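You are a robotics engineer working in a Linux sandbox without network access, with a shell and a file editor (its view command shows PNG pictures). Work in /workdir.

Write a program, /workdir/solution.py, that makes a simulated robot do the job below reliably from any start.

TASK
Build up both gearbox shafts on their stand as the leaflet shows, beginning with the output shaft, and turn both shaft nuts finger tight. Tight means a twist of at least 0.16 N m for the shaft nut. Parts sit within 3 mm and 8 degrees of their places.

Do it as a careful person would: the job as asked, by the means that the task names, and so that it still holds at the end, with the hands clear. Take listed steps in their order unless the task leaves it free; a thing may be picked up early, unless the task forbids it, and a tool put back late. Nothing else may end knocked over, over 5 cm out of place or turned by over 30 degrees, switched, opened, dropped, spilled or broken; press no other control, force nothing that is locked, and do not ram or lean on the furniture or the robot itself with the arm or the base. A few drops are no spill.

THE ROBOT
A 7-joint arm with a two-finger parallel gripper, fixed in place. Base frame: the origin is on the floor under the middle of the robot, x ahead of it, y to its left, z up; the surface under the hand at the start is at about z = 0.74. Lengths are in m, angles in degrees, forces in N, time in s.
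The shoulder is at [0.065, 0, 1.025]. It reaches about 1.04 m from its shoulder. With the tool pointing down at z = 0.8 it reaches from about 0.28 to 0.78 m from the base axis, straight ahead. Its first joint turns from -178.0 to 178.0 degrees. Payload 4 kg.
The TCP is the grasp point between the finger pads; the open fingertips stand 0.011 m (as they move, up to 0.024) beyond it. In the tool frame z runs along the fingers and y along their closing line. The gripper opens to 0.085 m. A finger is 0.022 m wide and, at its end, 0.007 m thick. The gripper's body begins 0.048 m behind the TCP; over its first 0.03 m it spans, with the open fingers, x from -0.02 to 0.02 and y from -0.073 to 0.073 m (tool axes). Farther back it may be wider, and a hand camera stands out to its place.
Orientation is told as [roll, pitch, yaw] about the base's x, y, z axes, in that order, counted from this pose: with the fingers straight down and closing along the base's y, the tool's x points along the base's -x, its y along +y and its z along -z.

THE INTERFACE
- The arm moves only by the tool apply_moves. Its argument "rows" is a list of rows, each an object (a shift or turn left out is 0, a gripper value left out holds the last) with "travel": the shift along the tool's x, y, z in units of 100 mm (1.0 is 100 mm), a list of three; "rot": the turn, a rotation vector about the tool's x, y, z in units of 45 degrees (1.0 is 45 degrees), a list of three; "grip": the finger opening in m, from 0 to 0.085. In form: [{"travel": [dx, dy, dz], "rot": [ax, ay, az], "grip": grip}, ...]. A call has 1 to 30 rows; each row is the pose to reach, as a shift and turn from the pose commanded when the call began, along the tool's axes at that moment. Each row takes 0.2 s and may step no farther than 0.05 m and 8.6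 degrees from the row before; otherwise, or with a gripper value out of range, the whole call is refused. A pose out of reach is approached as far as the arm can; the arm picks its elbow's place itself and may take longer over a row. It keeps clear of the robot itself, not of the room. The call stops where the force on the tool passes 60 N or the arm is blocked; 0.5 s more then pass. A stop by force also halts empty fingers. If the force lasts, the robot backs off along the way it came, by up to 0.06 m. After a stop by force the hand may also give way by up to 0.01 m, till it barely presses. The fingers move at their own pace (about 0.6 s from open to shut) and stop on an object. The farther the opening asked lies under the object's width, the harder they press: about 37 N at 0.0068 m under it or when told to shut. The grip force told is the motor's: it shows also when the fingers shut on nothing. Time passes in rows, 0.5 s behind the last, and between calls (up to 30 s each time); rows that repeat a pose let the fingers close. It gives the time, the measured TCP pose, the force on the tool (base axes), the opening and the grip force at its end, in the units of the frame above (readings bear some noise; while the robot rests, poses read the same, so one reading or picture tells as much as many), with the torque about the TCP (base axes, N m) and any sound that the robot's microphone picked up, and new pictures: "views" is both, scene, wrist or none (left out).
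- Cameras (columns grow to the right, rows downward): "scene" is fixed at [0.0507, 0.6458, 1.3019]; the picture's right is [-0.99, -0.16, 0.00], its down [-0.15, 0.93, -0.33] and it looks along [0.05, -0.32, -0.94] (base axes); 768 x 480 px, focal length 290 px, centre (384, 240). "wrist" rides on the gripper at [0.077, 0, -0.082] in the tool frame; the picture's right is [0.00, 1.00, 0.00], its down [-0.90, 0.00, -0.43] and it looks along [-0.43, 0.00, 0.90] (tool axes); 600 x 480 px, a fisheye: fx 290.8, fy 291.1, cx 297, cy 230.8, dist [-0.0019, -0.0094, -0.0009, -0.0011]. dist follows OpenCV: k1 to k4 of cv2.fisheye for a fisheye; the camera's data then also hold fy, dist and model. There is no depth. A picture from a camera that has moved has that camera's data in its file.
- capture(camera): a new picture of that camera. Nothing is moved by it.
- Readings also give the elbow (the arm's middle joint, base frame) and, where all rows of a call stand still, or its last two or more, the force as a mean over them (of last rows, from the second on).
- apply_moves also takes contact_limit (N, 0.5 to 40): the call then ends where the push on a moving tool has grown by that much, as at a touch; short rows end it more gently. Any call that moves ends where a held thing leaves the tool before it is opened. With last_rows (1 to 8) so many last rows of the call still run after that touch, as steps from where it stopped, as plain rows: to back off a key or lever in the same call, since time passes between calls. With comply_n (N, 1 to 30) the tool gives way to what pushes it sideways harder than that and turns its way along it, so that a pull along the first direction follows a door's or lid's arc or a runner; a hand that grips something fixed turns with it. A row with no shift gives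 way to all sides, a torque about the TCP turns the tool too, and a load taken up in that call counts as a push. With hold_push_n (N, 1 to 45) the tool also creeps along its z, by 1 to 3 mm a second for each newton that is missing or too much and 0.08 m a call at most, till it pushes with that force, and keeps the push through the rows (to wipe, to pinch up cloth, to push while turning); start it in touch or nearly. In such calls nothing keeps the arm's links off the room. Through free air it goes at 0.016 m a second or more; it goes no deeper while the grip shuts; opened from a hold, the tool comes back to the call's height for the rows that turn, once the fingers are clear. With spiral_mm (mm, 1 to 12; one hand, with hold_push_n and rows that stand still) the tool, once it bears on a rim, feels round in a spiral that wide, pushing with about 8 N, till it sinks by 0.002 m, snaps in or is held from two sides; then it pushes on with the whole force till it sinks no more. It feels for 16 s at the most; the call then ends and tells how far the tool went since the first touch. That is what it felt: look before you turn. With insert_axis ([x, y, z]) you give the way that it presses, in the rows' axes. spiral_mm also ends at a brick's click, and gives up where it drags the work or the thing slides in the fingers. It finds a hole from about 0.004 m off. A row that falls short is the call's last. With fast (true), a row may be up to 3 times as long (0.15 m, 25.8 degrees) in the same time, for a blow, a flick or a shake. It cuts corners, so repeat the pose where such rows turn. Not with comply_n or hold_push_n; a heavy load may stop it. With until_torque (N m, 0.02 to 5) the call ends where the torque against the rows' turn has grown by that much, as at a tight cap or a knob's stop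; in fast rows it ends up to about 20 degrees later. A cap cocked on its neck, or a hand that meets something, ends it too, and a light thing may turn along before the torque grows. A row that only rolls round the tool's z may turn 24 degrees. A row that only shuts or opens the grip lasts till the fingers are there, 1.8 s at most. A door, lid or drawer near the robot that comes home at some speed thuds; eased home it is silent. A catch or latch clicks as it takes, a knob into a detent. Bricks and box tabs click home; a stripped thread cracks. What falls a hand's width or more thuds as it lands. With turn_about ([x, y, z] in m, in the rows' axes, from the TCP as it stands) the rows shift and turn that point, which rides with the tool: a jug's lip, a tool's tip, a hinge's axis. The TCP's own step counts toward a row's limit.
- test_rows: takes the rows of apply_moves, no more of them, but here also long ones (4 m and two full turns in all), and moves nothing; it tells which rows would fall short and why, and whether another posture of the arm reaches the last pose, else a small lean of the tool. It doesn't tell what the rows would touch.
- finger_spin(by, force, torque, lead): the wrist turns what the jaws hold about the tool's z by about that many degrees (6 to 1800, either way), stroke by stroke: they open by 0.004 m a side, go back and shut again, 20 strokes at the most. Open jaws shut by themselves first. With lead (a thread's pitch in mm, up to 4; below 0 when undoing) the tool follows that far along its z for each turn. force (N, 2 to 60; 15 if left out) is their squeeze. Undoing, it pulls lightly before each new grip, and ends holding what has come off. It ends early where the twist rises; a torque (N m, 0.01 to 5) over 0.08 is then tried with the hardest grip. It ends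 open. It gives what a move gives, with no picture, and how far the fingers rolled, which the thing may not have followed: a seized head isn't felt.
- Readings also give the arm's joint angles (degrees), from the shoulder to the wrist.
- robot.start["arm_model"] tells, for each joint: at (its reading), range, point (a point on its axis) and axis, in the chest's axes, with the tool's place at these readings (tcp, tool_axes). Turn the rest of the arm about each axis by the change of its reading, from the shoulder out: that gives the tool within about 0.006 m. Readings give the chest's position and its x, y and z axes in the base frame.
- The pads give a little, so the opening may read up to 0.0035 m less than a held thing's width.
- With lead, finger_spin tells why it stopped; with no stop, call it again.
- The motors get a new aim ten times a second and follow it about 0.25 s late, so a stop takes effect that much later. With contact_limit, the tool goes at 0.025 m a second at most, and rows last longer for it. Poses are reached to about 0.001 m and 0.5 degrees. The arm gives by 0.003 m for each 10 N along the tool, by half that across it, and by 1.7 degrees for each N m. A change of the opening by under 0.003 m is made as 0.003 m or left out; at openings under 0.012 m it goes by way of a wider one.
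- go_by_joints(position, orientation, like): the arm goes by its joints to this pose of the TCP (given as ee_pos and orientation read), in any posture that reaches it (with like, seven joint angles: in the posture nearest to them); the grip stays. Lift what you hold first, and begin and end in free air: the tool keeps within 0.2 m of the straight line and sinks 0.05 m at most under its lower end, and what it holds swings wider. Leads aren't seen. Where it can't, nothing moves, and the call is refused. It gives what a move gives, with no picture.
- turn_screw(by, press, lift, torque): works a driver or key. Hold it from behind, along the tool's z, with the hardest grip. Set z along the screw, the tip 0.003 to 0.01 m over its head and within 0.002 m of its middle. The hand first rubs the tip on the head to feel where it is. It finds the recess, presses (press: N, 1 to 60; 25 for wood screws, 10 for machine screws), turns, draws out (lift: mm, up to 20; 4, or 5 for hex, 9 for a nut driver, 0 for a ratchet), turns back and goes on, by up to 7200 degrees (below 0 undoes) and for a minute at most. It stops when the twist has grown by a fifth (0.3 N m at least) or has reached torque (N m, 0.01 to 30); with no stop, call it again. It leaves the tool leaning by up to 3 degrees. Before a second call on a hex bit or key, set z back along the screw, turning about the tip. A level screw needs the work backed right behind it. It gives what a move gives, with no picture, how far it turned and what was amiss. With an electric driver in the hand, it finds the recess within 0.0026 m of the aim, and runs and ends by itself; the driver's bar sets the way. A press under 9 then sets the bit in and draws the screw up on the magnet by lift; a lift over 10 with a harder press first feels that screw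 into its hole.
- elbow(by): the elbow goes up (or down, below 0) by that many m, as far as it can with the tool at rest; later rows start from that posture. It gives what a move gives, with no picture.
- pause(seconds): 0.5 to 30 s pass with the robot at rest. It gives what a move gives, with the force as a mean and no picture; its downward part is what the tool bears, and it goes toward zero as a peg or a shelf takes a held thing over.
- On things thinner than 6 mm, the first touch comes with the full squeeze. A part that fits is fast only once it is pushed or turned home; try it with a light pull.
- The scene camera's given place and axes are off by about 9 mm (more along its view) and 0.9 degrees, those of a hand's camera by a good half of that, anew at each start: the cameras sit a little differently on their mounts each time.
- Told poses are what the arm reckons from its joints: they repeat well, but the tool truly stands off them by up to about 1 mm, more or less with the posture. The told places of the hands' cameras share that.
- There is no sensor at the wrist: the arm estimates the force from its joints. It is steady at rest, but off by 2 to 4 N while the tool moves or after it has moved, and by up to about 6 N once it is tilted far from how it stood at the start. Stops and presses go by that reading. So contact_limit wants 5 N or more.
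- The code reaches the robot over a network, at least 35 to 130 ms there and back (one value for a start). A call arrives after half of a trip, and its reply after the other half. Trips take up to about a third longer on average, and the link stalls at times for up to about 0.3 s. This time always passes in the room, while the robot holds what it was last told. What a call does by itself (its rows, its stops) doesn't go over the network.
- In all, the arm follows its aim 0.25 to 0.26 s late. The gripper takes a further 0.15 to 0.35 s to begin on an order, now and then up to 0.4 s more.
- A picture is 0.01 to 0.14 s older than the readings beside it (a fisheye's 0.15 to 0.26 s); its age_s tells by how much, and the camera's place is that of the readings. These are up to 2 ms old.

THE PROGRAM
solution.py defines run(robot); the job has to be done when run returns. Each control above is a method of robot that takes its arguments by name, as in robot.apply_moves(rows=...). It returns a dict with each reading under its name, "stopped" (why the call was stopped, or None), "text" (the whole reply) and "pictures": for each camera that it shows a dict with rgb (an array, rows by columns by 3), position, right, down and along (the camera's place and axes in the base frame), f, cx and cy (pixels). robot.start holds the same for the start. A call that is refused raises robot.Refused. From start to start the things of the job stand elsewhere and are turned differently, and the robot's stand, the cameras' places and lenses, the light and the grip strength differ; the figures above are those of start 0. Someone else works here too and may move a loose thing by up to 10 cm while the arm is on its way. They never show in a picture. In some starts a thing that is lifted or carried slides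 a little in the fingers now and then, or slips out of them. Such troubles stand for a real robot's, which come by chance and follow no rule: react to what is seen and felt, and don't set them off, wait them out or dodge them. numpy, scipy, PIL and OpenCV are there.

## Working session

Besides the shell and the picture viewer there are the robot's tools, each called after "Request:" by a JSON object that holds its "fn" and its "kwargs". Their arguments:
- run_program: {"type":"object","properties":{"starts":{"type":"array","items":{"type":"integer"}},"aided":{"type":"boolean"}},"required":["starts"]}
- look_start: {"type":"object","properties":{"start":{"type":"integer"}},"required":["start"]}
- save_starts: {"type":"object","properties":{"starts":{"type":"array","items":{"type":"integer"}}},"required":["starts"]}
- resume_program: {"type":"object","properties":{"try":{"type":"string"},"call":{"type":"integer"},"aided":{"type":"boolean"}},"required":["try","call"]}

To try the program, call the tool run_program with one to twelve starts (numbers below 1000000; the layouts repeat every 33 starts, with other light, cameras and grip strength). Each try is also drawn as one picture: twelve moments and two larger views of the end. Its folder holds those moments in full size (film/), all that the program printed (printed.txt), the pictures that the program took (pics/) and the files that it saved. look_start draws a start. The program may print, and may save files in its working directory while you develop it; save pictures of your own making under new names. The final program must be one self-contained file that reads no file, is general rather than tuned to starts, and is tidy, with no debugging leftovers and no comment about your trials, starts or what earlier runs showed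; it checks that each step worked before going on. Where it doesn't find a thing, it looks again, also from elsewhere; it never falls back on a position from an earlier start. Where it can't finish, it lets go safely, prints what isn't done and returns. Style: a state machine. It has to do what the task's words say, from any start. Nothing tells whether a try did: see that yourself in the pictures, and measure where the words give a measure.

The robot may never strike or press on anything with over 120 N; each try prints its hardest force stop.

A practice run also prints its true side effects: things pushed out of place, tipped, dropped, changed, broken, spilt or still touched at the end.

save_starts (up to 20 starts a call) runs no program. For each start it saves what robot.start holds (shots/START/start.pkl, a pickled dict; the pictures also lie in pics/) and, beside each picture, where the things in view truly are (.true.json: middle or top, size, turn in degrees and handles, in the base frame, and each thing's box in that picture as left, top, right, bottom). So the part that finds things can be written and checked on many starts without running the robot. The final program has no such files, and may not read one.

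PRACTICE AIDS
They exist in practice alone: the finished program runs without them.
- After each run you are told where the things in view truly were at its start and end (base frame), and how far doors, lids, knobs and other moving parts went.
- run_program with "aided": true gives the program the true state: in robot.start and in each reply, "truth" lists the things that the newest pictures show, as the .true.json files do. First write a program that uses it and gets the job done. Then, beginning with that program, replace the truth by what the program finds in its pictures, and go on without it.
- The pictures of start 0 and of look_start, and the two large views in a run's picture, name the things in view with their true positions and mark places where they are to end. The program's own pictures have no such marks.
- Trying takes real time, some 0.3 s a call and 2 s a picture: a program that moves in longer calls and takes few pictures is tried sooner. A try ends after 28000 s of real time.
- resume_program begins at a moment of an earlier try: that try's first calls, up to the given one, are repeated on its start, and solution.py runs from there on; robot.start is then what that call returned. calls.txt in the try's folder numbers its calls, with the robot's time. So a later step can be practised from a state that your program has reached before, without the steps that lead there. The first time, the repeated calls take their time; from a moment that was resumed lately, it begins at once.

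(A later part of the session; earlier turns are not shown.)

```bash
cd /workdir && ls . src dev && wc -l src/*.py && cat build.sh && cat src/10_header.py src/20_geometry.py src/25_paints.py src/30_camera.py
```

```text
.:
__pycache__
build.sh
data
dev
pics
runs
shots
solution.py
src
start0
stats.py

dev:
a1.py
a2.py
a3.py
a4.py
a5.py
a6.py
a7.py
a8.py
b1.py
b2.py
b3.py
ba.py
c1.py
c2.py
c3.py
c4.py
cam.py
drop.py
em.py
geom.py
h0.npy
head.py
lib.py
logger.py
meas.py
rough.json
rough.py
rough_tab.py
sum.py
t1.py
t2.py
v0.py
xlib.py

src:
10_header.py
20_geometry.py
25_paints.py
30_camera.py
35_shapes.py
36_parts.py
40_stand.py
45_finding.py
50_arm.py
60_planning.py
70_job.py
   14 src/10_header.py
   73 src/20_geometry.py
   51 src/25_paints.py
  106 src/30_camera.py
  121 src/35_shapes.py
   42 src/36_parts.py
  126 src/40_stand.py
  193 src/45_finding.py
  115 src/50_arm.py
  175 src/60_planning.py
  361 src/70_job.py
 1377 total
#!/bin/bash
# ./build.sh            final program;  ./build.sh dev [extra.py]  with the logger
cd /workdir; cat src/*.py > solution.py
if [ "$1" = dev ]; then cat $2 dev/logger.py >> solution.py; fi
python -m py_compile solution.py && wc -l solution.py
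"""Builds up both gearbox shafts on their stand and turns their nuts finger tight.

Lengths are in m and angles in degrees unless a comment says otherwise.
"""
import contextlib
import copy
import itertools

import cv2
import numpy as np
from scipy.spatial.transform import Rotation

TABLE_Z = 0.74
MAX_OPENING = 0.085


# ---------------------------------------------------------------- geometry

UP = np.array([0.0, 0.0, 1.0])
TOOL_DOWN = np.diag([-1.0, 1.0, -1.0])


def unit(vector):
    return vector / (np.linalg.norm(vector, axis=-1, keepdims=True) + 1e-12)


def turn(axis, degrees):
    return cv2.Rodrigues(unit(np.asarray(axis, float)) * np.radians(degrees))[0]


def angle_between(a, b):
    return np.degrees(np.arccos(np.clip(unit(a) @ unit(b), -1, 1)))


def swing(a, b):
    """The shortest rotation that takes direction a to direction b."""
    axis = np.cross(a, b)
    if np.linalg.norm(axis) < 1e-9:
        axis = np.cross(a, [1.0, 0.1, 0.0])
    return turn(axis, angle_between(a, b))


def wrap(degrees):
    return (degrees + 180) % 360 - 180


def bearing_of(vector):
    return np.degrees(np.arctan2(vector[1], vector[0]))


class Pose:
    """A place and three axes (the columns of rot)."""

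    def __init__(self, pos=(0, 0, 0), rot=np.eye(3)):
        self.pos = np.array(pos, float)
        self.rot = np.array(rot, float)

    @property
    def axis(self):
        return self.rot[:, 2]

    def __matmul__(self, other):
        return Pose(self.pos + self.rot @ other.pos, self.rot @ other.rot)

    def inverse(self):
        return Pose(-self.pos @ self.rot, self.rot.T)

    def to_world(self, points):
        return np.asarray(points) @ self.rot.T + self.pos

    def to_local(self, points):
        return (np.asarray(points) - self.pos) @ self.rot

    def shifted(self, shift):
        return Pose(self.pos + shift, self.rot)

    def at_height(self, z):
        return Pose([*self.pos[:2], z], self.rot)

    def nudged(self, step):
        """Shifted by step[:3] (m) and turned by step[3:] (rad), both along its own axes."""
        return self @ Pose(step[:3], cv2.Rodrigues(np.asarray(step[3:], float))[0])

    def gap_to(self, other):
        """Distance (m) and angle (degrees) to another pose."""
        cosine = (np.trace(self.rot.T @ other.rot) - 1) / 2
        return np.linalg.norm(other.pos - self.pos), np.degrees(np.arccos(np.clip(cosine, -1, 1)))


# ---------------------------------------------------------------- colours

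# A colour is (lightness, red over blue, green over both), relative to the board. A paint has
# its usual colour, the way in which that changes from dull to gleaming, and the scatter about it.
PAINTS = {
    "red":        ((-0.03, 1.03, -0.5), (0.09, -0.27, 0.13), (0.14, 0.06, 0.03)),
    "green":      ((0.08, -0.13, 0.67), (0.15, 0.01, -0.06), (0.12, 0.05, 0.09)),
    "orange":     ((0.30, 1.02, -0.14), (0.14, -0.25, 0.10), (0.12, 0.12, 0.04)),
    "yellow":     ((0.57, 0.68, 0.25), (0.01, 0.14, 0.06), (0.14, 0.07, 0.03)),
    "blue":       ((0.32, -0.72, -0.16), (0.02, 0.27, 0.045), (0.13, 0.06, 0.025)),
    "brass":      ((0.05, 0.85, 0.135), (0.37, -0.10, 0.03), (0.14, 0.15, 0.05)),
    "bronze":     ((0.02, 0.70, 0.08), (0.42, -0.16, 0.02), (0.15, 0.19, 0.06)),
    "zinc":       ((0.33, 0.56, 0.19), (0.27, -0.08, -0.01), (0.16, 0.08, 0.035)),
    "zinc flank": ((-0.32, 0.7, 0.11), (0.30, -0.08, 0.025), (0.14, 0.15, 0.055)),
    "black":      ((-0.93, 0.03, -0.01), (0.45, 0.00, 0.00), (0.15, 0.12, 0.025)),
    "steel":      ((0.38, 0.03, -0.02), (0.00, 0.06, -0.03), (0.28, 0.06, 0.03)),
    "teeth":      ((-0.22, 0.08, -0.02), (0.47, -0.03, 0.0), (0.15, 0.15, 0.05)),
    "bore":       ((-1.05, 0.06, -0.01), (0.55, 0.00, 0.00), (0.15, 0.16, 0.03)),
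    "gilt bore":  ((-0.95, 0.6, 0.02), (0.53, 0.20, 0.05), (0.20, 0.30, 0.07)),
    "flank":      ((-0.2, 0.17, -0.02), (0.26, -0.13, 0.00), (0.17, 0.11, 0.025)),
    "board":      ((0.14, 0.44, -0.02), (0.12, -0.04, 0.00), (0.04, 0.03, 0.012)),
    "table":      ((0.40, -0.01, 0.00), (0.22, 0.02, 0.00), (0.10, 0.06, 0.015)),
    "dim board":  ((-0.2, 0.50, -0.02), (0.20, -0.03, 0.00), (0.06, 0.06, 0.015)),
    "dim table":  ((-0.1, 0.02, 0.00), (0.22, 0.00, 0.00), (0.08, 0.09, 0.015)),
    "plate":      ((0.00, -0.42, -0.03), (0.05, 0.08, 0.00), (0.10, 0.04, 0.02)),
    "clutter":    ((-0.3, 0.10, 0.00), (0.00, 0.00, 0.00), (0.80, 0.50, 0.20)),
}
BACKGROUND = {"board": 0.4, "table": 0.22, "dim board": 0.12, "dim table": 0.12, "plate": 0.04, "clutter": 0.1}
PAINT_NAMES = [name for name in PAINTS if name not in BACKGROUND] + ["hole"]
BOARD_TINT = np.array([1.28, 1.0, 0.78])


def colour_of(rgb):
    red, green, blue = np.moveaxis(rgb.astype(np.float32), -1, 0)
    light = (red + green + blue) / 3 + 0.15
    return np.stack([np.log(light), (red - blue) / light, (2 * green - red - blue) / light / 3**0.5], -1)


def paint_odds(colours):
    """For each paint, the log odds that a picture's colours are that paint and not the background."""
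    chances = {}
    for name, (usual, gleam, scatter) in PAINTS.items():
        whiten = np.linalg.inv(np.linalg.cholesky(np.outer(gleam, gleam) + np.diag(np.square(scatter))))
        off = cv2.transform(colours, np.column_stack([whiten, -whiten @ usual]))
        spread = cv2.transform(off * off, np.array([[0.2, 0.2, 0.2, 1.0]]))
        chances[name] = float(np.linalg.det(whiten)) / np.square(spread * spread)
    background = sum(share * chances[name] for name, share in BACKGROUND.items())
    chances["hole"] = chances["black"] + background
    return np.array([np.clip(np.log(chances[name] / background), -3, 3) * 40 for name in PAINT_NAMES], np.int8)


# ---------------------------------------------------------------- pictures

def fingertip_reach(opening):
    """How far the fingertips stand beyond the TCP at an opening."""
    return np.sqrt(0.0571**2 - (0.0376 - (MAX_OPENING - opening) / 2) ** 2) - 0.032


def box_corners(x, y, z):
    return np.array(list(itertools.product(x, y, z)))


class View:
    """A picture with its camera; mount corrects the camera's told place."""

    def __init__(self, picture, mount=Pose()):
        self.lens = {key: value for key, value in picture.items() if key != "rgb"}
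        axes = np.stack([picture["right"], picture["down"], picture["along"]], 1)
        self.told = Pose(picture["position"], Rotation.from_matrix(axes).as_matrix())
        self.pose = self.told @ mount
        self.rgb = cv2.GaussianBlur(np.asarray(picture["rgb"], np.uint8), (0, 0), 0.6)
        self.clear = np.zeros(self.rgb.shape[:2], np.uint8)
        self.clear[4:-4, 4:-4] = 1
        if "dist" in self.lens:
            rows, columns = np.indices(self.clear.shape)
            self.clear[np.hypot(columns - self.lens["cx"], rows - self.lens["cy"]) > 288] = 0
        self.odds = None

    def project(self, points):
        lens = self.lens
        x, y, z = np.moveaxis(self.pose.to_local(points), -1, 0)
        if "dist" in lens:
            radius = np.hypot(x, y) + 1e-9
            angle = np.minimum(np.arctan2(radius, z), 1.5)
            square, (k1, k2, k3, k4) = angle * angle, lens["dist"]
            scale = angle * (1 + square * (k1 + square * (k2 + square * (k3 + square * k4)))) / radius
        else:
            scale = 1 / np.maximum(z, 1e-3)
        return np.stack([lens["cx"] + lens["f"] * x * scale,
                         lens["cy"] + lens.get("fy", lens["f"]) * y * scale], -1).astype(np.float32)

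    def sample(self, image, points):
        pixels = self.project(points)
        if pixels.size == 0:
            return np.zeros(pixels.shape[:-1] + image.shape[2:], np.float32)
        values = cv2.remap(image, pixels.reshape(len(pixels), -1, 2), None, cv2.INTER_LINEAR)
        return values.reshape(pixels.shape[:-1] + image.shape[2:]).astype(np.float32)

    def shows(self, points):
        return self.sample(self.clear, points) > 0.5

    def shows_well(self, part):
        return self.shows(part.pose.to_world(part.shape.hull)).all() and angle_between(self.pose.pos - part.pose.pos, UP) < 35

    def hide(self, points):
        """Marks the part of the picture that a convex body covers."""
        cv2.fillConvexPoly(self.clear, cv2.convexHull(np.round(self.project(points)).astype(np.int32)), 0)

    def hide_hand(self, tool, opening):
        pad, tip = opening / 2, fingertip_reach(opening)
        for side in (-1, 1):
            finger = box_corners((-0.0125, 0.0125), (pad - 0.001, pad + 0.016), (tip - 0.04, tip + 0.002))
            knuckle = box_corners((-0.022, 0.022), (pad, pad + 0.034), (tip - 0.05, tip - 0.034))
            root = box_corners((-0.022, 0.022), (0.004, 0.075), (-0.09, -0.07))
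            palm = box_corners((-0.022, 0.022), (0, 0.04), (-0.08, -0.045))
            for body in (finger, np.vstack([knuckle, root]), palm):
                self.hide(tool.to_world(body * [1, side, 1]))

    def read_paints(self, white):
        """Works out the paints' odds; what is hidden counts for nothing, and glare against none."""
        self.odds = paint_odds(colour_of(self.rgb / white)) * self.clear.astype(np.int8)
        glare = self.rgb.max(2) > 235
        self.odds[:, glare] = np.maximum(self.odds[:, glare], 0)

    def find_edges(self, points, tangents, tints, reach):
        """Looks across each model edge for the picture's edge, up to reach pixels away.

        A tint is the change of colour that is expected across the edge, or zero for any change.
        Gives the directions across (pixels per m), the offsets (pixels) and the edges' clarity (0 to 1).
        """
        sight = points - self.pose.pos
        pixel = np.linalg.norm(sight, axis=1, keepdims=True) / self.lens["f"]
        across = unit(np.cross(sight, tangents))
        offsets = np.arange(-reach - 2, reach + 3.0)
        probes = (points[:, None, None] + (across * pixel)[:, None, None] * offsets[:, None, None]
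                  + (tangents * pixel)[:, None, None] * np.array([[-0.8], [0.8]]))
        colours = self.sample(self.rgb, probes).mean(2)
        change = (colours[:, 2:] - colours[:, :-2]) / 2
        slope = np.where(tints.any(1)[:, None], np.maximum((change * tints[:, None]).sum(2), 0),
                         np.linalg.norm(change, axis=2))
        before, peak, after, offsets = slope[:, :-2], slope[:, 1:-1], slope[:, 2:], offsets[2:-2]
        height = peak * ((peak >= before) & (peak >= after))
        clarity = height / (height + 2 + 0.03 * colours[:, 2:-2].mean(2))
        best = np.arange(len(points)), (clarity**2 * np.exp(-(offsets / reach) ** 2 / 2)).argmax(1)
        fine = (before[best] - after[best]) / (before[best] - 2 * peak[best] + after[best] - 1e-6) / 2
        return across / pixel, offsets[best[1]] + np.clip(fine, -0.5, 0.5), clarity[best] ** 2


def robust_solve(slopes, offsets, weights, reach, stiffness, gone=0.0):
    """The step that best explains the offsets, with strays weighed down and a spring on the way gone."""
    step = np.zeros(slopes.shape[1])
    for spread in (reach, reach / 2, reach / 4, reach / 4):
        weighed = slopes * (weights / (1 + ((offsets - slopes @ step) / spread) ** 2))[:, None]
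        step = np.linalg.solve(weighed.T @ slopes + np.diag(stiffness), weighed.T @ offsets - np.multiply(stiffness, gone))
    return step
```

```bash
cd /workdir && cat src/35_shapes.py src/36_parts.py src/40_stand.py src/45_finding.py
```

```text
# ---------------------------------------------------------------- the parts' shapes

TINTS = {"red": (0.8, -0.45, -0.35), "green": (-0.7, 0.7, 0.0), "orange": (0.7, 0.0, -0.7),
         "yellow": (0.35, 0.45, -0.8), "blue": (-0.7, 0.0, 0.7)}


class Shape:
    """A part that is round (or six-sided) about its z, with its middle at the origin.

    The outline goes from the top of the bore outward and round, as corners of
    (radius in mm, height in mm, paint of the face that follows, how plain an edge the corner makes).
    The band is where the jaws take it: (width, lowest height, highest height) in mm.
    """

    def __init__(self, name, band, outline, either_way_up=False, hexagonal=False):
        self.name, self.either_way_up, self.hexagonal = name, either_way_up, hexagonal
        corners = np.array([corner[:2] for corner in outline]) / 1000
        self.bore, (self.radius, self.height) = corners[:, 0].min(), corners.max(0)
        self.corners = corners - [0, self.height / 2]
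        self.paints = [corner[2] for corner in outline]
        self.key_paint = next(paint for paint in PAINTS if paint in self.paints)
        self.width = band[0] / 1000
        self.band = np.array(band[1:]) / 1000 - self.height / 2
        if hexagonal:
            self.radius /= np.cos(np.pi / 6)
        self.section = np.zeros((200, 200), np.uint8)
        cv2.fillPoly(self.section, [np.round(self.corners * 4000 + [0, 100]).astype(np.int32)], 1)
        self.section = cv2.erode(self.section, np.ones((3, 3)))
        self.make_faces()
        self.make_edges([corner[3] for corner in outline])
        self.drums = [(max(a[0], b[0]), b[1], a[1]) for a, b in zip(self.corners, self.corners[1:]) if a[1] - b[1] > 0.002]
        self.hull = np.vstack([self.faces[0]] + [self.ring(*corner, 24)[0] for corner in self.corners])

    def ring(self, radius, height, count):
        """Points round the axis with their outward directions."""
        angles = (np.arange(count) + 0.5) * 2 * np.pi / count
        facing = np.round(angles * 3 / np.pi) * np.pi / 3 if self.hexagonal and radius > 1.1 * self.bore else angles
        radii = radius / np.cos(angles - facing)
        return (np.stack([radii * np.cos(angles), radii * np.sin(angles), 0 * angles + height], 1),
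                np.stack([np.cos(facing), np.sin(facing), 0 * angles], 1))

    def make_faces(self):
        rings, top, bottom = [], self.corners[0], self.corners[-1]
        holes = [(top, top * [0, 1], "hole"), (bottom * [0, 1], bottom, "hole")]
        for a, b, paint in [*zip(self.corners, np.roll(self.corners, -1, 0), self.paints), *holes]:
            length, (run, rise) = np.linalg.norm(b - a), unit(b - a)
            count = int(np.ceil(length / 0.006))
            for share in (np.arange(count) + 0.5) / count:
                radius, height = a + (b - a) * share
                points, outward = self.ring(radius, height, 24)
                area = 2 * np.pi * radius / 24 * length / count
                rings.append((points, (UP * run - outward * rise) * area, [PAINT_NAMES.index(paint)] * 24))
        self.faces = [np.concatenate(column) for column in zip(*rings)]

    def make_edges(self, weights):
        lines, flanks = [], []
        for i, (radius, height) in enumerate(self.corners):
            above = self.corners[i - 1]
            flanks += [(max(radius, above[0]), z, 0.2 if self.paints[i - 1] == "teeth" else 1.0)
                       for z in np.arange(height + 0.002, above[1], 0.003)]
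            if weights[i]:
                points, outward = self.ring(radius, height, 36)
                tint = np.subtract(TINTS.get(self.paints[i], (0, 0, 0)), TINTS.get(self.paints[i - 1], (0, 0, 0)))
                lines.append((points, np.cross(UP, outward), outward, np.tile(tint, (36, 1)), np.full(36, weights[i])))
        if self.hexagonal:
            for angle, height in itertools.product(range(30, 360, 60), np.linspace(-0.3, 0.3, 4) * self.height):
                outward = turn(UP, angle)[:, 0]
                lines.append(([outward * self.radius + UP * height], [UP], [outward], [np.zeros(3)], [1.0]))
        self.edges, self.flanks = [np.concatenate(column) for column in zip(*lines)], np.array(flanks)

    def on_shaft(self):
        """The same shape with a shaft through it, which hides its far side."""
        shape = copy.copy(self)
        shape.section = self.section | (np.arange(200) < min(self.bore, SHAFT_RADIUS) * 4000 - 2)
        return shape

    def unhidden(self, points, eye):
        """Which of its own points the part leaves in sight of the eye."""
        steps = np.array([1, 2, 4, 6.5, 9, 12, 15, 18, 22, 26, 30, 35, 40, 50, 65]) / 1000
        x, y, z = np.moveaxis(points[:, None] + unit(eye - points)[:, None] * steps[:, None], -1, 0)
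        radius = np.hypot(x, y)
        if self.hexagonal:
            flat = np.maximum(abs(x), abs(x) / 2 + abs(y) * np.sqrt(0.75))
            radius = np.where(flat > self.bore + 0.001, flat, radius)
        rows, columns = np.clip(z * 4000 + 100.5, 0, 199), np.minimum(radius * 4000 + 0.5, 199)
        return ~self.section[rows.astype(int), columns.astype(int)].any(1)

    def faces_seen(self, eye):
        """Points on the faces that the eye sees, their seen areas and their paints."""
        points, normals, paints = self.faces
        areas = (normals * unit(eye - points)).sum(1)
        keep = np.flatnonzero(areas > 0)
        keep = keep[self.unhidden(points[keep], eye)]
        return points[keep], areas[keep], paints[keep]

    def edges_seen(self, eye):
        """Points on the edges that the eye sees, with tangents, tints and weights."""
        lines = [self.edges]
        distance = np.hypot(*eye[:2])
        if not self.hexagonal and distance > 1.5 * self.radius:
            radii, heights, weights = self.flanks.T
            for side in (-1, 1):
                angles = np.arctan2(eye[1], eye[0]) + side * np.arccos(radii / distance)
                outward = np.stack([np.cos(angles), np.sin(angles), 0 * angles], 1)
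                lines.append((outward * radii[:, None] + UP * heights[:, None], UP + 0 * outward, outward, 0 * outward, weights))
        points, tangents, outward, tints, weights = (np.concatenate(column) for column in zip(*lines))
        tints = tints * np.sign((np.cross(points - eye, tangents) * outward).sum(1, keepdims=True))
        keep = self.unhidden(points, eye)
        return points[keep], tangents[keep], tints[keep], weights[keep]

    def depth_below(self, pose):
        """How far the part reaches below its middle."""
        radii = self.corners[:, 0] * (1.07 if self.hexagonal else 1)
        return (radii * np.hypot(*pose.axis[:2]) - self.corners[:, 1] * pose.axis[2]).max()

    def room_from(self, points):
        """How far points of its own frame are from the part, with the bore taken as filled."""
        x, y, z = np.moveaxis(points, -1, 0)
        return np.min([np.max([np.hypot(x, y) - radius, low - z, z - high], 0) for radius, low, high in self.drums], 0)


def pinion(colour, radius):
    return Shape(f"{colour} ringed pinion", (2 * radius, 0, 18), [
        (12.8, 17.3, "steel", 0.5), (radius - 7.8, 18.3, colour, 1), (radius - 4.8, 18.3, "teeth", 1),
        (radius - 0.3, 17.7, "teeth", 0), (radius - 0.8, 0, "steel", 0), (12.8, 0.6, "bore", 0.4)])


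BEARING = Shape("ball bearing", (52, 0, 15), [
    (12.7, 14, "steel", 0.5), (16.6, 15.1, "red", 1), (21.2, 15.1, "steel", 1), (26, 14.6, "flank", 0.7),
    (25.8, 0, "steel", 0.2), (13.1, 0.3, "bore", 0.4)], either_way_up=True)
BUSH = Shape("needle bush", (31.4, 0, 36), [
    (12.6, 36, "brass", 1), (15.7, 35.7, "bronze", 1), (15.6, 0.3, "brass", 1), (12.8, 0, "gilt bore", 0.5)],
    either_way_up=True)
GREEN_GEAR = Shape("green ringed gear", (51, 21, 31), [
    (15.8, 35.5, "steel", 0.7), (20.4, 35.5, "flank", 0.2), (20.5, 30.5, "teeth", 0), (25, 30.5, "teeth", 0),
    (25, 20.4, "steel", 0), (29.9, 20.5, "green", 1), (37, 20.5, "teeth", 1), (41.7, 19.5, "teeth", 0),
    (41, 0, "steel", 0), (16.5, 0.3, "bore", 0.4)])
ORANGE_GEAR = Shape("orange ringed gear", (73, 9, 26), [
    (15.9, 35.8, "steel", 0.7), (22, 35.8, "flank", 0.7), (21.8, 26, "steel", 0), (24.8, 26.6, "orange", 1),
    (32.1, 26.6, "teeth", 1), (36.7, 25.5, "teeth", 0), (36.2, 9, "steel", 0), (21, 9, "flank", 0),
    (20, 0, "steel", 0), (16.1, 1, "bore", 0.4)])
BAULK_RING = Shape("baulk ring", (56.8, 0, 8.7), [
    (20.7, 7.9, "brass", 1), (27.2, 8.7, "brass", 1), (27.3, 0, "brass", 0.1), (21.8, 0, "brass", 0.5)])
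HUB = Shape("synchro hub", (60, 4.5, 19.5), [
    (12.7, 23.3, "steel", 1), (20.3, 23.3, "flank", 1), (21.9, 20.2, "black", 1), (30, 19.3, "black", 1),
    (29.8, 5, "black", 1), (21.9, 4, "flank", 0), (20.3, 0, "steel", 0), (13, 0.7, "bore", 0.4)], either_way_up=True)
SPACER = Shape("spacer sleeve", (33.8, 0, 16), [
    (12.8, 15, "black", 1), (15, 16, "black", 0), (17, 15.5, "black", 1), (16.9, 0.5, "black", 1),
    (15, 0, "black", 0), (12.8, 1, "black", 0.7)], either_way_up=True)
NUT = Shape("shaft nut", (30, 0, 14), [
    (10.2, 14, "zinc", 1), (15.1, 13.6, "zinc flank", 1), (14.8, 0, "zinc", 0.6), (10.6, 0.2, "gilt bore", 0.4)],
    either_way_up=True, hexagonal=True)
YELLOW_PINION, RED_PINION, BLUE_PINION = pinion("yellow", 22.5), pinion("red", 26), pinion("blue", 29.5)

# The leaflet's steps: the shaft, the part, and the height of the seated part's foot over the board in mm.
STEPS = [("output", BEARING, 22), ("output", BUSH, 37), ("output", GREEN_GEAR, 37), ("output", BAULK_RING, 68),
         ("output", HUB, 73), ("output", BAULK_RING, 93.5), ("output", BUSH, 97.5), ("output", ORANGE_GEAR, 97.5),
         ("output", BEARING, 133.5), ("output", NUT, 149),
         ("input", BEARING, 22), ("input", YELLOW_PINION, 37), ("input", SPACER, 55), ("input", RED_PINION, 71),
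         ("input", SPACER, 89), ("input", BLUE_PINION, 105), ("input", BEARING, 123), ("input", NUT, 139)]
SHAPES = list(dict.fromkeys(shape for _, shape, _ in STEPS))


# ---------------------------------------------------------------- the stand and its board

# The stand's frame: x from the output to the input shaft, y toward the leaflet, z up from the board's top.
BOARD_Z = TABLE_Z + 0.012
BOARD_MIDDLE, BOARD_HALF = np.array([0.0, -0.03, 0.0]), np.array([0.4185, 0.159])
PLATE_MIDDLE, PLATE_HALF = np.array([0.0, 0.0, 0.0115]), np.array([0.115, 0.06])
SHAFT_TIPS = {"output": np.array([-0.068, 0.0, 0.16]), "input": np.array([0.068, 0.0, 0.149])}
SHAFT_RADIUS, TIP_RADIUS, THREAD_LENGTH = 0.0125, 0.0104, 0.014
COLLAR_RADIUS, COLLAR_TOP = 0.024, 0.017


def beyond(points, middle, half):
    """How far points of the stand's frame lie outside a rectangle (below 0 inside)."""
    return (abs(points - middle)[..., :2] - half).max(-1)


def floor_under(stand, points):
    """The height of the plate, board or table under points."""
    local = stand.to_local(points)
    return (TABLE_Z + (BOARD_Z - TABLE_Z) * (beyond(local, BOARD_MIDDLE, BOARD_HALF) < 0)
            + PLATE_MIDDLE[2] * (beyond(local, PLATE_MIDDLE, PLATE_HALF) < 0))


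def grid(xs, ys, z):
    x, y = np.meshgrid(xs, ys)
    return np.stack([x, y, 0 * x + z], -1)


def spot_stand(views):
    """The stand's rough pose, from its blue plate on the brown board; None if they don't show."""
    points = grid(*[np.arange(-1.1, 1.1, 0.01)] * 2, BOARD_Z + 0.005)
    blue, brown, count = np.zeros((3,) + points.shape[:2], np.float32)
    for view in views:
        colours = view.sample(view.rgb, points)
        seen = view.shows(points) & (colours.max(-1) > 35)
        red, green, azure = np.moveaxis(np.log(colours + 8), -1, 0)
        blue += seen * np.clip((azure - red - 0.3) / 0.2, 0, 1)
        brown += seen * np.clip((red - azure - 0.15) / 0.15, 0, 1) * (abs(green - (red + azure) / 2) < 0.15)
        count += seen
    blue, brown = blue / np.maximum(count, 1), brown / np.maximum(count, 1)
    within_reach = abs(np.hypot(points[..., 0], points[..., 1]) - 0.55) < 0.3
    best, stand = 0.6, None
    for yaw in range(0, 360, 4):
        local = grid(*[np.arange(-50, 51) * 0.01] * 2, 0) @ turn(UP, yaw)
        plate, off_board = beyond(local, PLATE_MIDDLE, PLATE_HALF) < 0, beyond(local, BOARD_MIDDLE, BOARD_HALF)
        plate, board, rim = (mask / mask.sum() for mask in (plate, (off_board < 0) & ~plate, abs(off_board - 0.02) < 0.02))
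        match = (cv2.filter2D(blue, -1, plate - board) + cv2.filter2D(brown, -1, board - rim)) * within_reach
        if match.max() > best:
            x, y, _ = points.reshape(-1, 3)[match.argmax()]
            best, stand = match.max(), Pose([x, y, BOARD_Z], turn(UP, yaw))
    return stand


def rectangle_edges(middle, half, spacing):
    """Points along a rectangle with their tangents and outward directions."""
    sides = []
    for outward in np.array([[1.0, 0, 0], [-1, 0, 0], [0, 1, 0], [0, -1, 0]]):
        tangent = np.cross(UP, outward)
        length = abs(tangent[:2]) @ half - 2 * spacing
        points = middle + outward * (abs(outward[:2]) @ half) + np.arange(-length, length, spacing)[:, None] * tangent
        sides.append((points, tangent + 0 * points, outward + 0 * points))
    return [np.concatenate(column) for column in zip(*sides)]


def stand_edges(eye, coarse):
    """Points on the bare stand's outlines that the eye sees, with their tangents and tints."""
    points, tangents, outward = rectangle_edges(PLATE_MIDDLE, PLATE_HALF, 0.006)
    lines = [(points, tangents, outward, np.tile(np.negative(TINTS["blue"]), (len(points), 1)))]
    if not coarse:
        points, tangents, outward = rectangle_edges(BOARD_MIDDLE, BOARD_HALF, 0.015)
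        lines.append((points, tangents, outward, 0 * points))
        ring = np.array([turn(UP, angle)[:, 0] for angle in range(0, 360, 12)])
        for tip in SHAFT_TIPS.values():
            foot = tip * [1, 1, 0]
            for circle in (foot + UP * COLLAR_TOP + ring * COLLAR_RADIUS, tip + ring * TIP_RADIUS):
                lines.append((circle, np.cross(UP, ring), ring, 0 * ring))
            distance = np.hypot(*(eye - foot)[:2])
            for side in (-1, 1) if distance > 0.05 else ():
                outward = turn(UP, bearing_of(eye - foot) + side * np.degrees(np.arccos(SHAFT_RADIUS / distance)))[:, 0]
                points = foot + outward * SHAFT_RADIUS + np.linspace(0.03, 0.125, 16)[:, None] * UP
                lines.append((points, UP + 0 * points, outward + 0 * points, 0 * points))
    points, tangents, outward, tints = (np.concatenate(column) for column in zip(*lines))
    keep = coarse | ((unit(eye - points) * outward).sum(1) < 0.03)
    for tip in SHAFT_TIPS.values():
        shares = np.linspace(0, 1, 30)[:, None, None] * ((tip[2] - points[:, 2:]) / (eye[2] - points[:, 2:]))
        passes = np.linalg.norm((points + (eye - points) * shares - tip)[..., :2], axis=2)
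        keep &= (passes.min(0) > 0.015) | (passes[0] < 0.015)
    tints = tints * np.sign((np.cross(points - eye, tangents) * outward).sum(1, keepdims=True))
    return points[keep], tangents[keep], tints[keep]


def fit_stand(views, stand):
    """Fits the stand's pose and the camera's mount to the views; also gives the share of edges that match."""
    mount = Pose()
    for reach in (25, 25, 12, 6, 4, 3, 3, 2, 2):
        found = []
        for view in views:
            points, tangents, tints = stand_edges(stand.to_local(view.pose.pos), coarse=reach > 6)
            seen = view.shows(stand.to_world(points))
            points = stand.to_world(points[seen])
            across, offsets, clarity = view.find_edges(points, tangents[seen] @ stand.rot.T, tints[seen], reach)
            slopes = np.hstack([(across @ stand.rot)[:, :2], np.cross(points - stand.pos, across)[:, 2:],
                                -across @ view.pose.rot, -np.cross(points - view.pose.pos, across) @ view.pose.rot])
            found.append((slopes, offsets, clarity))
        slopes, offsets, clarity = (np.concatenate(column) for column in zip(*found))
        step = robust_solve(slopes, offsets, clarity, reach, [1e3, 1e3, 10] + [1e5] * 3 + [3e4] * 3)
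        stand, mount = stand.nudged([step[0], step[1], 0, 0, 0, step[2]]), mount.nudged(step[3:])
        for view in views:
            view.pose = view.told @ mount
    return stand, mount, np.mean((abs(offsets) < 1) & (clarity > 0.1))


def white_of(view, stand):
    """What a grey as light as the board looks like in a view; None if too little board shows."""
    points = grid(np.arange(-0.4, 0.4, 0.01), np.arange(-0.14, 0.12, 0.01), 0).reshape(-1, 3)
    points = stand.to_world(points[beyond(points, PLATE_MIDDLE, PLATE_HALF) > 0.015])
    points = points[view.shows(points) & (unit(view.pose.pos - points)[:, 2] > 0.5)]
    return np.median(view.sample(view.rgb, points), 0) / BOARD_TINT if len(points) > 150 else None


def hide_shafts(view, stand):
    for tip in SHAFT_TIPS.values():
        view.hide(stand.to_world(tip + box_corners((-0.014, 0.014), (-0.014, 0.014), (0.002, 0.02 - tip[2]))))
        view.hide(stand.to_world(tip * [1, 1, 0] + box_corners((-0.025, 0.025), (-0.025, 0.025), (0.012, 0.02))))


# ---------------------------------------------------------------- finding the parts

PLAIN = 0.44
NEAR_REACHES, WIDE_REACHES = (4, 3, 3, 2, 2), (8, 6, 4, 3, 2, 2)


def likeness(shape, pose, shifts, views):
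    """How well the part explains the views' colours at each shift from a pose, and the area that it covers."""
    total, covered = np.zeros(len(shifts)), 1e-9
    for view in views:
        points, areas, paints = shape.faces_seen(pose.to_local(view.pose.pos))
        _, height, width = view.odds.shape
        pixels = np.round(view.project(pose.to_world(points))).astype(np.int32) @ np.int32([1, width])
        moves = np.round(view.project(pose.pos + shifts) - view.project(pose.pos)).astype(np.int32) @ np.int32([1, width])
        areas = (areas / np.sum((view.pose.pos - pose.pos) ** 2)).astype(np.float32)
        total += areas @ view.odds.take((paints * height * width + pixels)[:, None] + moves, mode="clip") / 40
        covered += areas @ view.clear.take(pixels, mode="clip")
    return total, covered


def best_matches(shape, poses, shifts, views):
    """The poses, each at the shift that suits it most, with the likeliest first."""
    totals = np.array([likeness(shape, pose, shifts, views)[0] for pose in poses])
    return [poses[i].shifted(shifts[totals[i].argmax()]) for i in np.argsort(-totals.max(1))]


def leeway(frame, shift, tilt):
    """The motions left to a fit: so many mm along and degrees about the axes of a frame."""
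    return np.kron(np.eye(2), frame) * np.concatenate([np.divide(shift, 1000), np.radians(tilt)])


def fit_edges(shape, pose, motions, views, reaches):
    """Moves a pose till the part's edges lie on those in the views; also gives the share that do."""
    gone = np.zeros(6)
    for reach in reaches:
        found = []
        for view in views:
            points, tangents, tints, weights = shape.edges_seen(pose.to_local(view.pose.pos))
            points = pose.to_world(points)
            across, offsets, clarity = view.find_edges(points, tangents @ pose.rot.T, tints, reach)
            slopes = np.hstack([across, np.cross(points - pose.pos, across)]) @ motions
            found.append((slopes, offsets, clarity, weights * view.shows(points)))
        slopes, offsets, clarity, weights = (np.concatenate(column) for column in zip(*found))
        step = robust_solve(slopes, offsets, clarity * weights, reach, np.ones(6), gone)
        gone += step
        pose = Pose(pose.pos + motions[:3] @ step, cv2.Rodrigues(motions[3:] @ step)[0] @ pose.rot)
    return pose, weights @ (clarity / (1 + (offsets - slopes @ step) ** 2)) / max(weights.sum(), 25)


def tilt_of(pose):
    return angle_between(pose.axis, UP)


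def resting(shape, pos, rot, floor):
    pose = Pose(pos, rot)
    return pose.shifted(UP * (floor + shape.depth_below(pose) - pos[2]))


def ways_to_lie(shape, spot, stand):
    """Poses in which a part may lie about a spot (flat, on its side, leaning), each set with its motions."""
    floors = set(floor_under(stand, spot + disc(0.03, 0.01)))
    flat = [(tilt, 0, floor) for tilt in ([0] if shape.either_way_up else (0, 180)) for floor in floors]
    on_side = [(90, way, floor) for way in range(0, 180 if shape.either_way_up else 360, 20) for floor in floors]
    leaning = [(tilt, way, min(floors)) for tilt in (22, 42) for way in range(0, 360, 45)]
    sliding, free = leeway(np.eye(3), (4, 4, 0.1), (0, 0, 15)), leeway(np.eye(3), (4, 4, 3), (15, 15, 15))
    for leans, motions, count in ((flat, sliding, 2), (on_side, free if shape.hexagonal else sliding, 1), (leaning, free, 4)):
        yield [resting(shape, spot, stand.rot @ turn(UP, way) @ turn([0, 1, 0], tilt) @ turn(UP, spin), floor)
               for tilt, way, floor in leans for spin in ((0, 20, 40) if shape.hexagonal else [0])], motions, count


def is_borne(shape, pose, stand):
    """Whether the table, board and plate alone would keep a part in a pose."""
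    points = pose.to_world(shape.hull)
    gaps = points[:, 2] - floor_under(stand, points)
    near_edge = np.ptp(floor_under(stand, points[:, None] + disc(0.003, 0.003)), axis=1) > 0
    touching = (points - pose.pos)[(gaps < 0.003) | (near_edge & (gaps < 0.015))]
    return (len(touching) > 0 and gaps[~near_edge].min() > -0.003
            and all((touching @ turn(UP, way)[:, 0]).max() > -0.003 for way in range(0, 360, 45)))


def shows_teeth(shape, pose, views):
    """Whether the brightness ripples along a part's upper rim."""
    rim = pose.to_world(shape.ring(shape.radius - 0.002, shape.height / 2, 128)[0])
    ripples = []
    for view in views:
        light = np.log(view.sample(view.rgb, rim).mean(1) + 20)
        ripples.append(np.linalg.norm(np.fft.rfft(light)[18:27]) / 64)
    return np.mean(ripples) > 0.04


def disc(radius, spacing):
    steps = np.arange(-round(radius / spacing), round(radius / spacing) + 1) * spacing
    points = grid(steps, steps, 0).reshape(-1, 3)
    return points[np.linalg.norm(points, axis=1) < radius + spacing / 2]


class Part:
    """A part at a pose, with how well its edges and its colours matched the views, and a score made of both."""

    def __init__(self, shape, pose, edges=0.0, colours=0.0, score=0.0):
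        self.shape, self.pose, self.edges, self.colours, self.score = shape, pose, edges, colours, score

    def overlaps(self, other):
        return np.linalg.norm((self.pose.pos - other.pose.pos)[:2]) < 0.75 * (self.shape.radius + other.shape.radius)


def fit_part(shape, pose, motions, views, reaches=NEAR_REACHES):
    """The part as it fits the views best near a pose."""
    pose, edges = fit_edges(shape, pose, motions, views, reaches)
    total, covered = likeness(shape, pose, np.zeros((1, 3)), views)
    nearness = sum(1 / np.sum((view.pose.pos - pose.pos) ** 2) for view in views)
    return Part(shape, pose, edges, total[0] / covered, edges * total[0] / nearness * 1e4)


def fit_lying_part(shape, spot, views, stand):
    fits = []
    for poses, motions, count in ways_to_lie(shape, spot, stand):
        for pose in best_matches(shape, poses, disc(0.018, 0.003), views)[:count]:
            part = fit_part(shape, best_matches(shape, [pose], disc(0.003, 0.001), views)[0], motions, views)
            if not is_borne(shape, part.pose, stand) or 0.5 < abs((tilt_of(part.pose) + 45) % 90 - 45) < 13:
                part.score *= 0.75
            if shape.key_paint == "red" and shows_teeth(shape, part.pose, views) != ("teeth" in shape.paints):
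                part.score *= 0.6
            fits.append(part)
            if part.colours < 0.4:
                break
    return max(fits, key=lambda part: part.score)


def fit_held_part(shape, expected, tool, view, trust):
    """The part between the pads: where it is expected, or slid, or also swung about the pads' closing line.

    Each of these has to fit better than the one before it, by a margin that grows with trust (0 to 1).
    """
    sight = unit(expected.pos - view.pose.pos)
    shifts = np.arange(-0.015, 0.015, 0.001)[:, None] * np.cross(sight, tool.rot[:, 1])
    best = fit_part(shape, expected, leeway(tool.rot, (0.3, 0.3, 0.3), (0.5, 0.5, 0.5)), [view])
    for swings, play, margin in (([0], 0.3, 0.15), (range(-90, 91, 15), 15, 0.35)):
        poses = [Pose(expected.pos + sight * farther, turn(tool.rot[:, 1], swung) @ expected.rot)
                 for farther in (-0.003, 0.003, 0.01) for swung in swings]
        fits = [fit_part(shape, pose, leeway(tool.rot, (3, 0.5, 3), (0.5, play, 0.5)), [view], WIDE_REACHES)
                for pose in [expected] + best_matches(shape, poses, shifts, [view])]
        moved = max(fits, key=lambda part: plainness(part) - 5 * part.pose.gap_to(expected)[0])
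        if moved.edges > (1 + margin * trust) * best.edges:
            best = moved
    return best


def find_threaded_part(shape, lowest, highest, views, askew):
    """The part on a shaft, with its middle anywhere from a pose up to a height; None if it doesn't show plainly."""
    poses = [lowest @ Pose(UP * rise, turn(UP, spin)) for rise in np.arange(0, highest - lowest.pos[2] + 0.003, 0.003)
             for spin in ((0, 20, 40) if shape.hexagonal else [0])]
    on_shaft = shape.on_shaft()
    fits = [fit_part(on_shaft, pose, leeway(np.eye(3), (0.3, 0.3, 3), (1, 1, 15)), views) for pose in poses]
    if askew and max(map(plainness, fits)) < PLAIN:
        fits += [fit_part(on_shaft, pose, leeway(np.eye(3), (3, 3, 3), (10, 10, 15)), views, WIDE_REACHES)
                 for pose in best_matches(on_shaft, poses, disc(shape.bore - TIP_RADIUS + 0.002, 0.001), views)]
    part = max(fits, key=plainness)
    return Part(shape, part.pose, part.edges, part.colours) if plainness(part) >= PLAIN else None


def plainness(part):
    return part.edges + 0.1 * np.clip(part.colours, -1, 1)


def likely_spots(shape, views, points):
    """The places on a grid of 3 mm where the views show much of a part's telltale paint."""
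    found, weight = 0, 1e-9
    for view in views:
        nearness = view.shows(points) * unit(view.pose.pos - points)[..., 2] ** 6
        painted = (view.odds[PAINT_NAMES.index(shape.key_paint)] > 60).astype(np.float32)
        found, weight = found + nearness * view.sample(painted, points), weight + nearness
    size = 2 * round(shape.radius / 0.003 + 1) + 1
    area = cv2.filter2D(found / (weight + 0.02) * 0.003**2, -1, cv2.getStructuringElement(cv2.MORPH_ELLIPSE, (size, size)))
    area = cv2.GaussianBlur(area, (0, 0), 2)
    return points[(area >= cv2.dilate(area, np.ones((9, 9)))) & (area > 70e-6)]


def find_parts(views, stand, points):
    """The loose parts that the views show over a grid of places."""
    fits, parts = [], []
    for shape in SHAPES:
        for spot in likely_spots(shape, views, points):
            near = [view for view in views if view.shows(spot + disc(0.02, 0.01)).mean() > 0.7]
            if near:
                near.sort(key=lambda view: np.linalg.norm(view.pose.pos - spot))
                fits.append(fit_lying_part(shape, spot, near[:3], stand))
    for part in sorted(fits, key=lambda part: -part.score):
        if part.score > 3.5 and part.edges > 0.28 and part.colours > 0.6 and not any(map(part.overlaps, parts)):
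            parts.append(part)
    return parts
```

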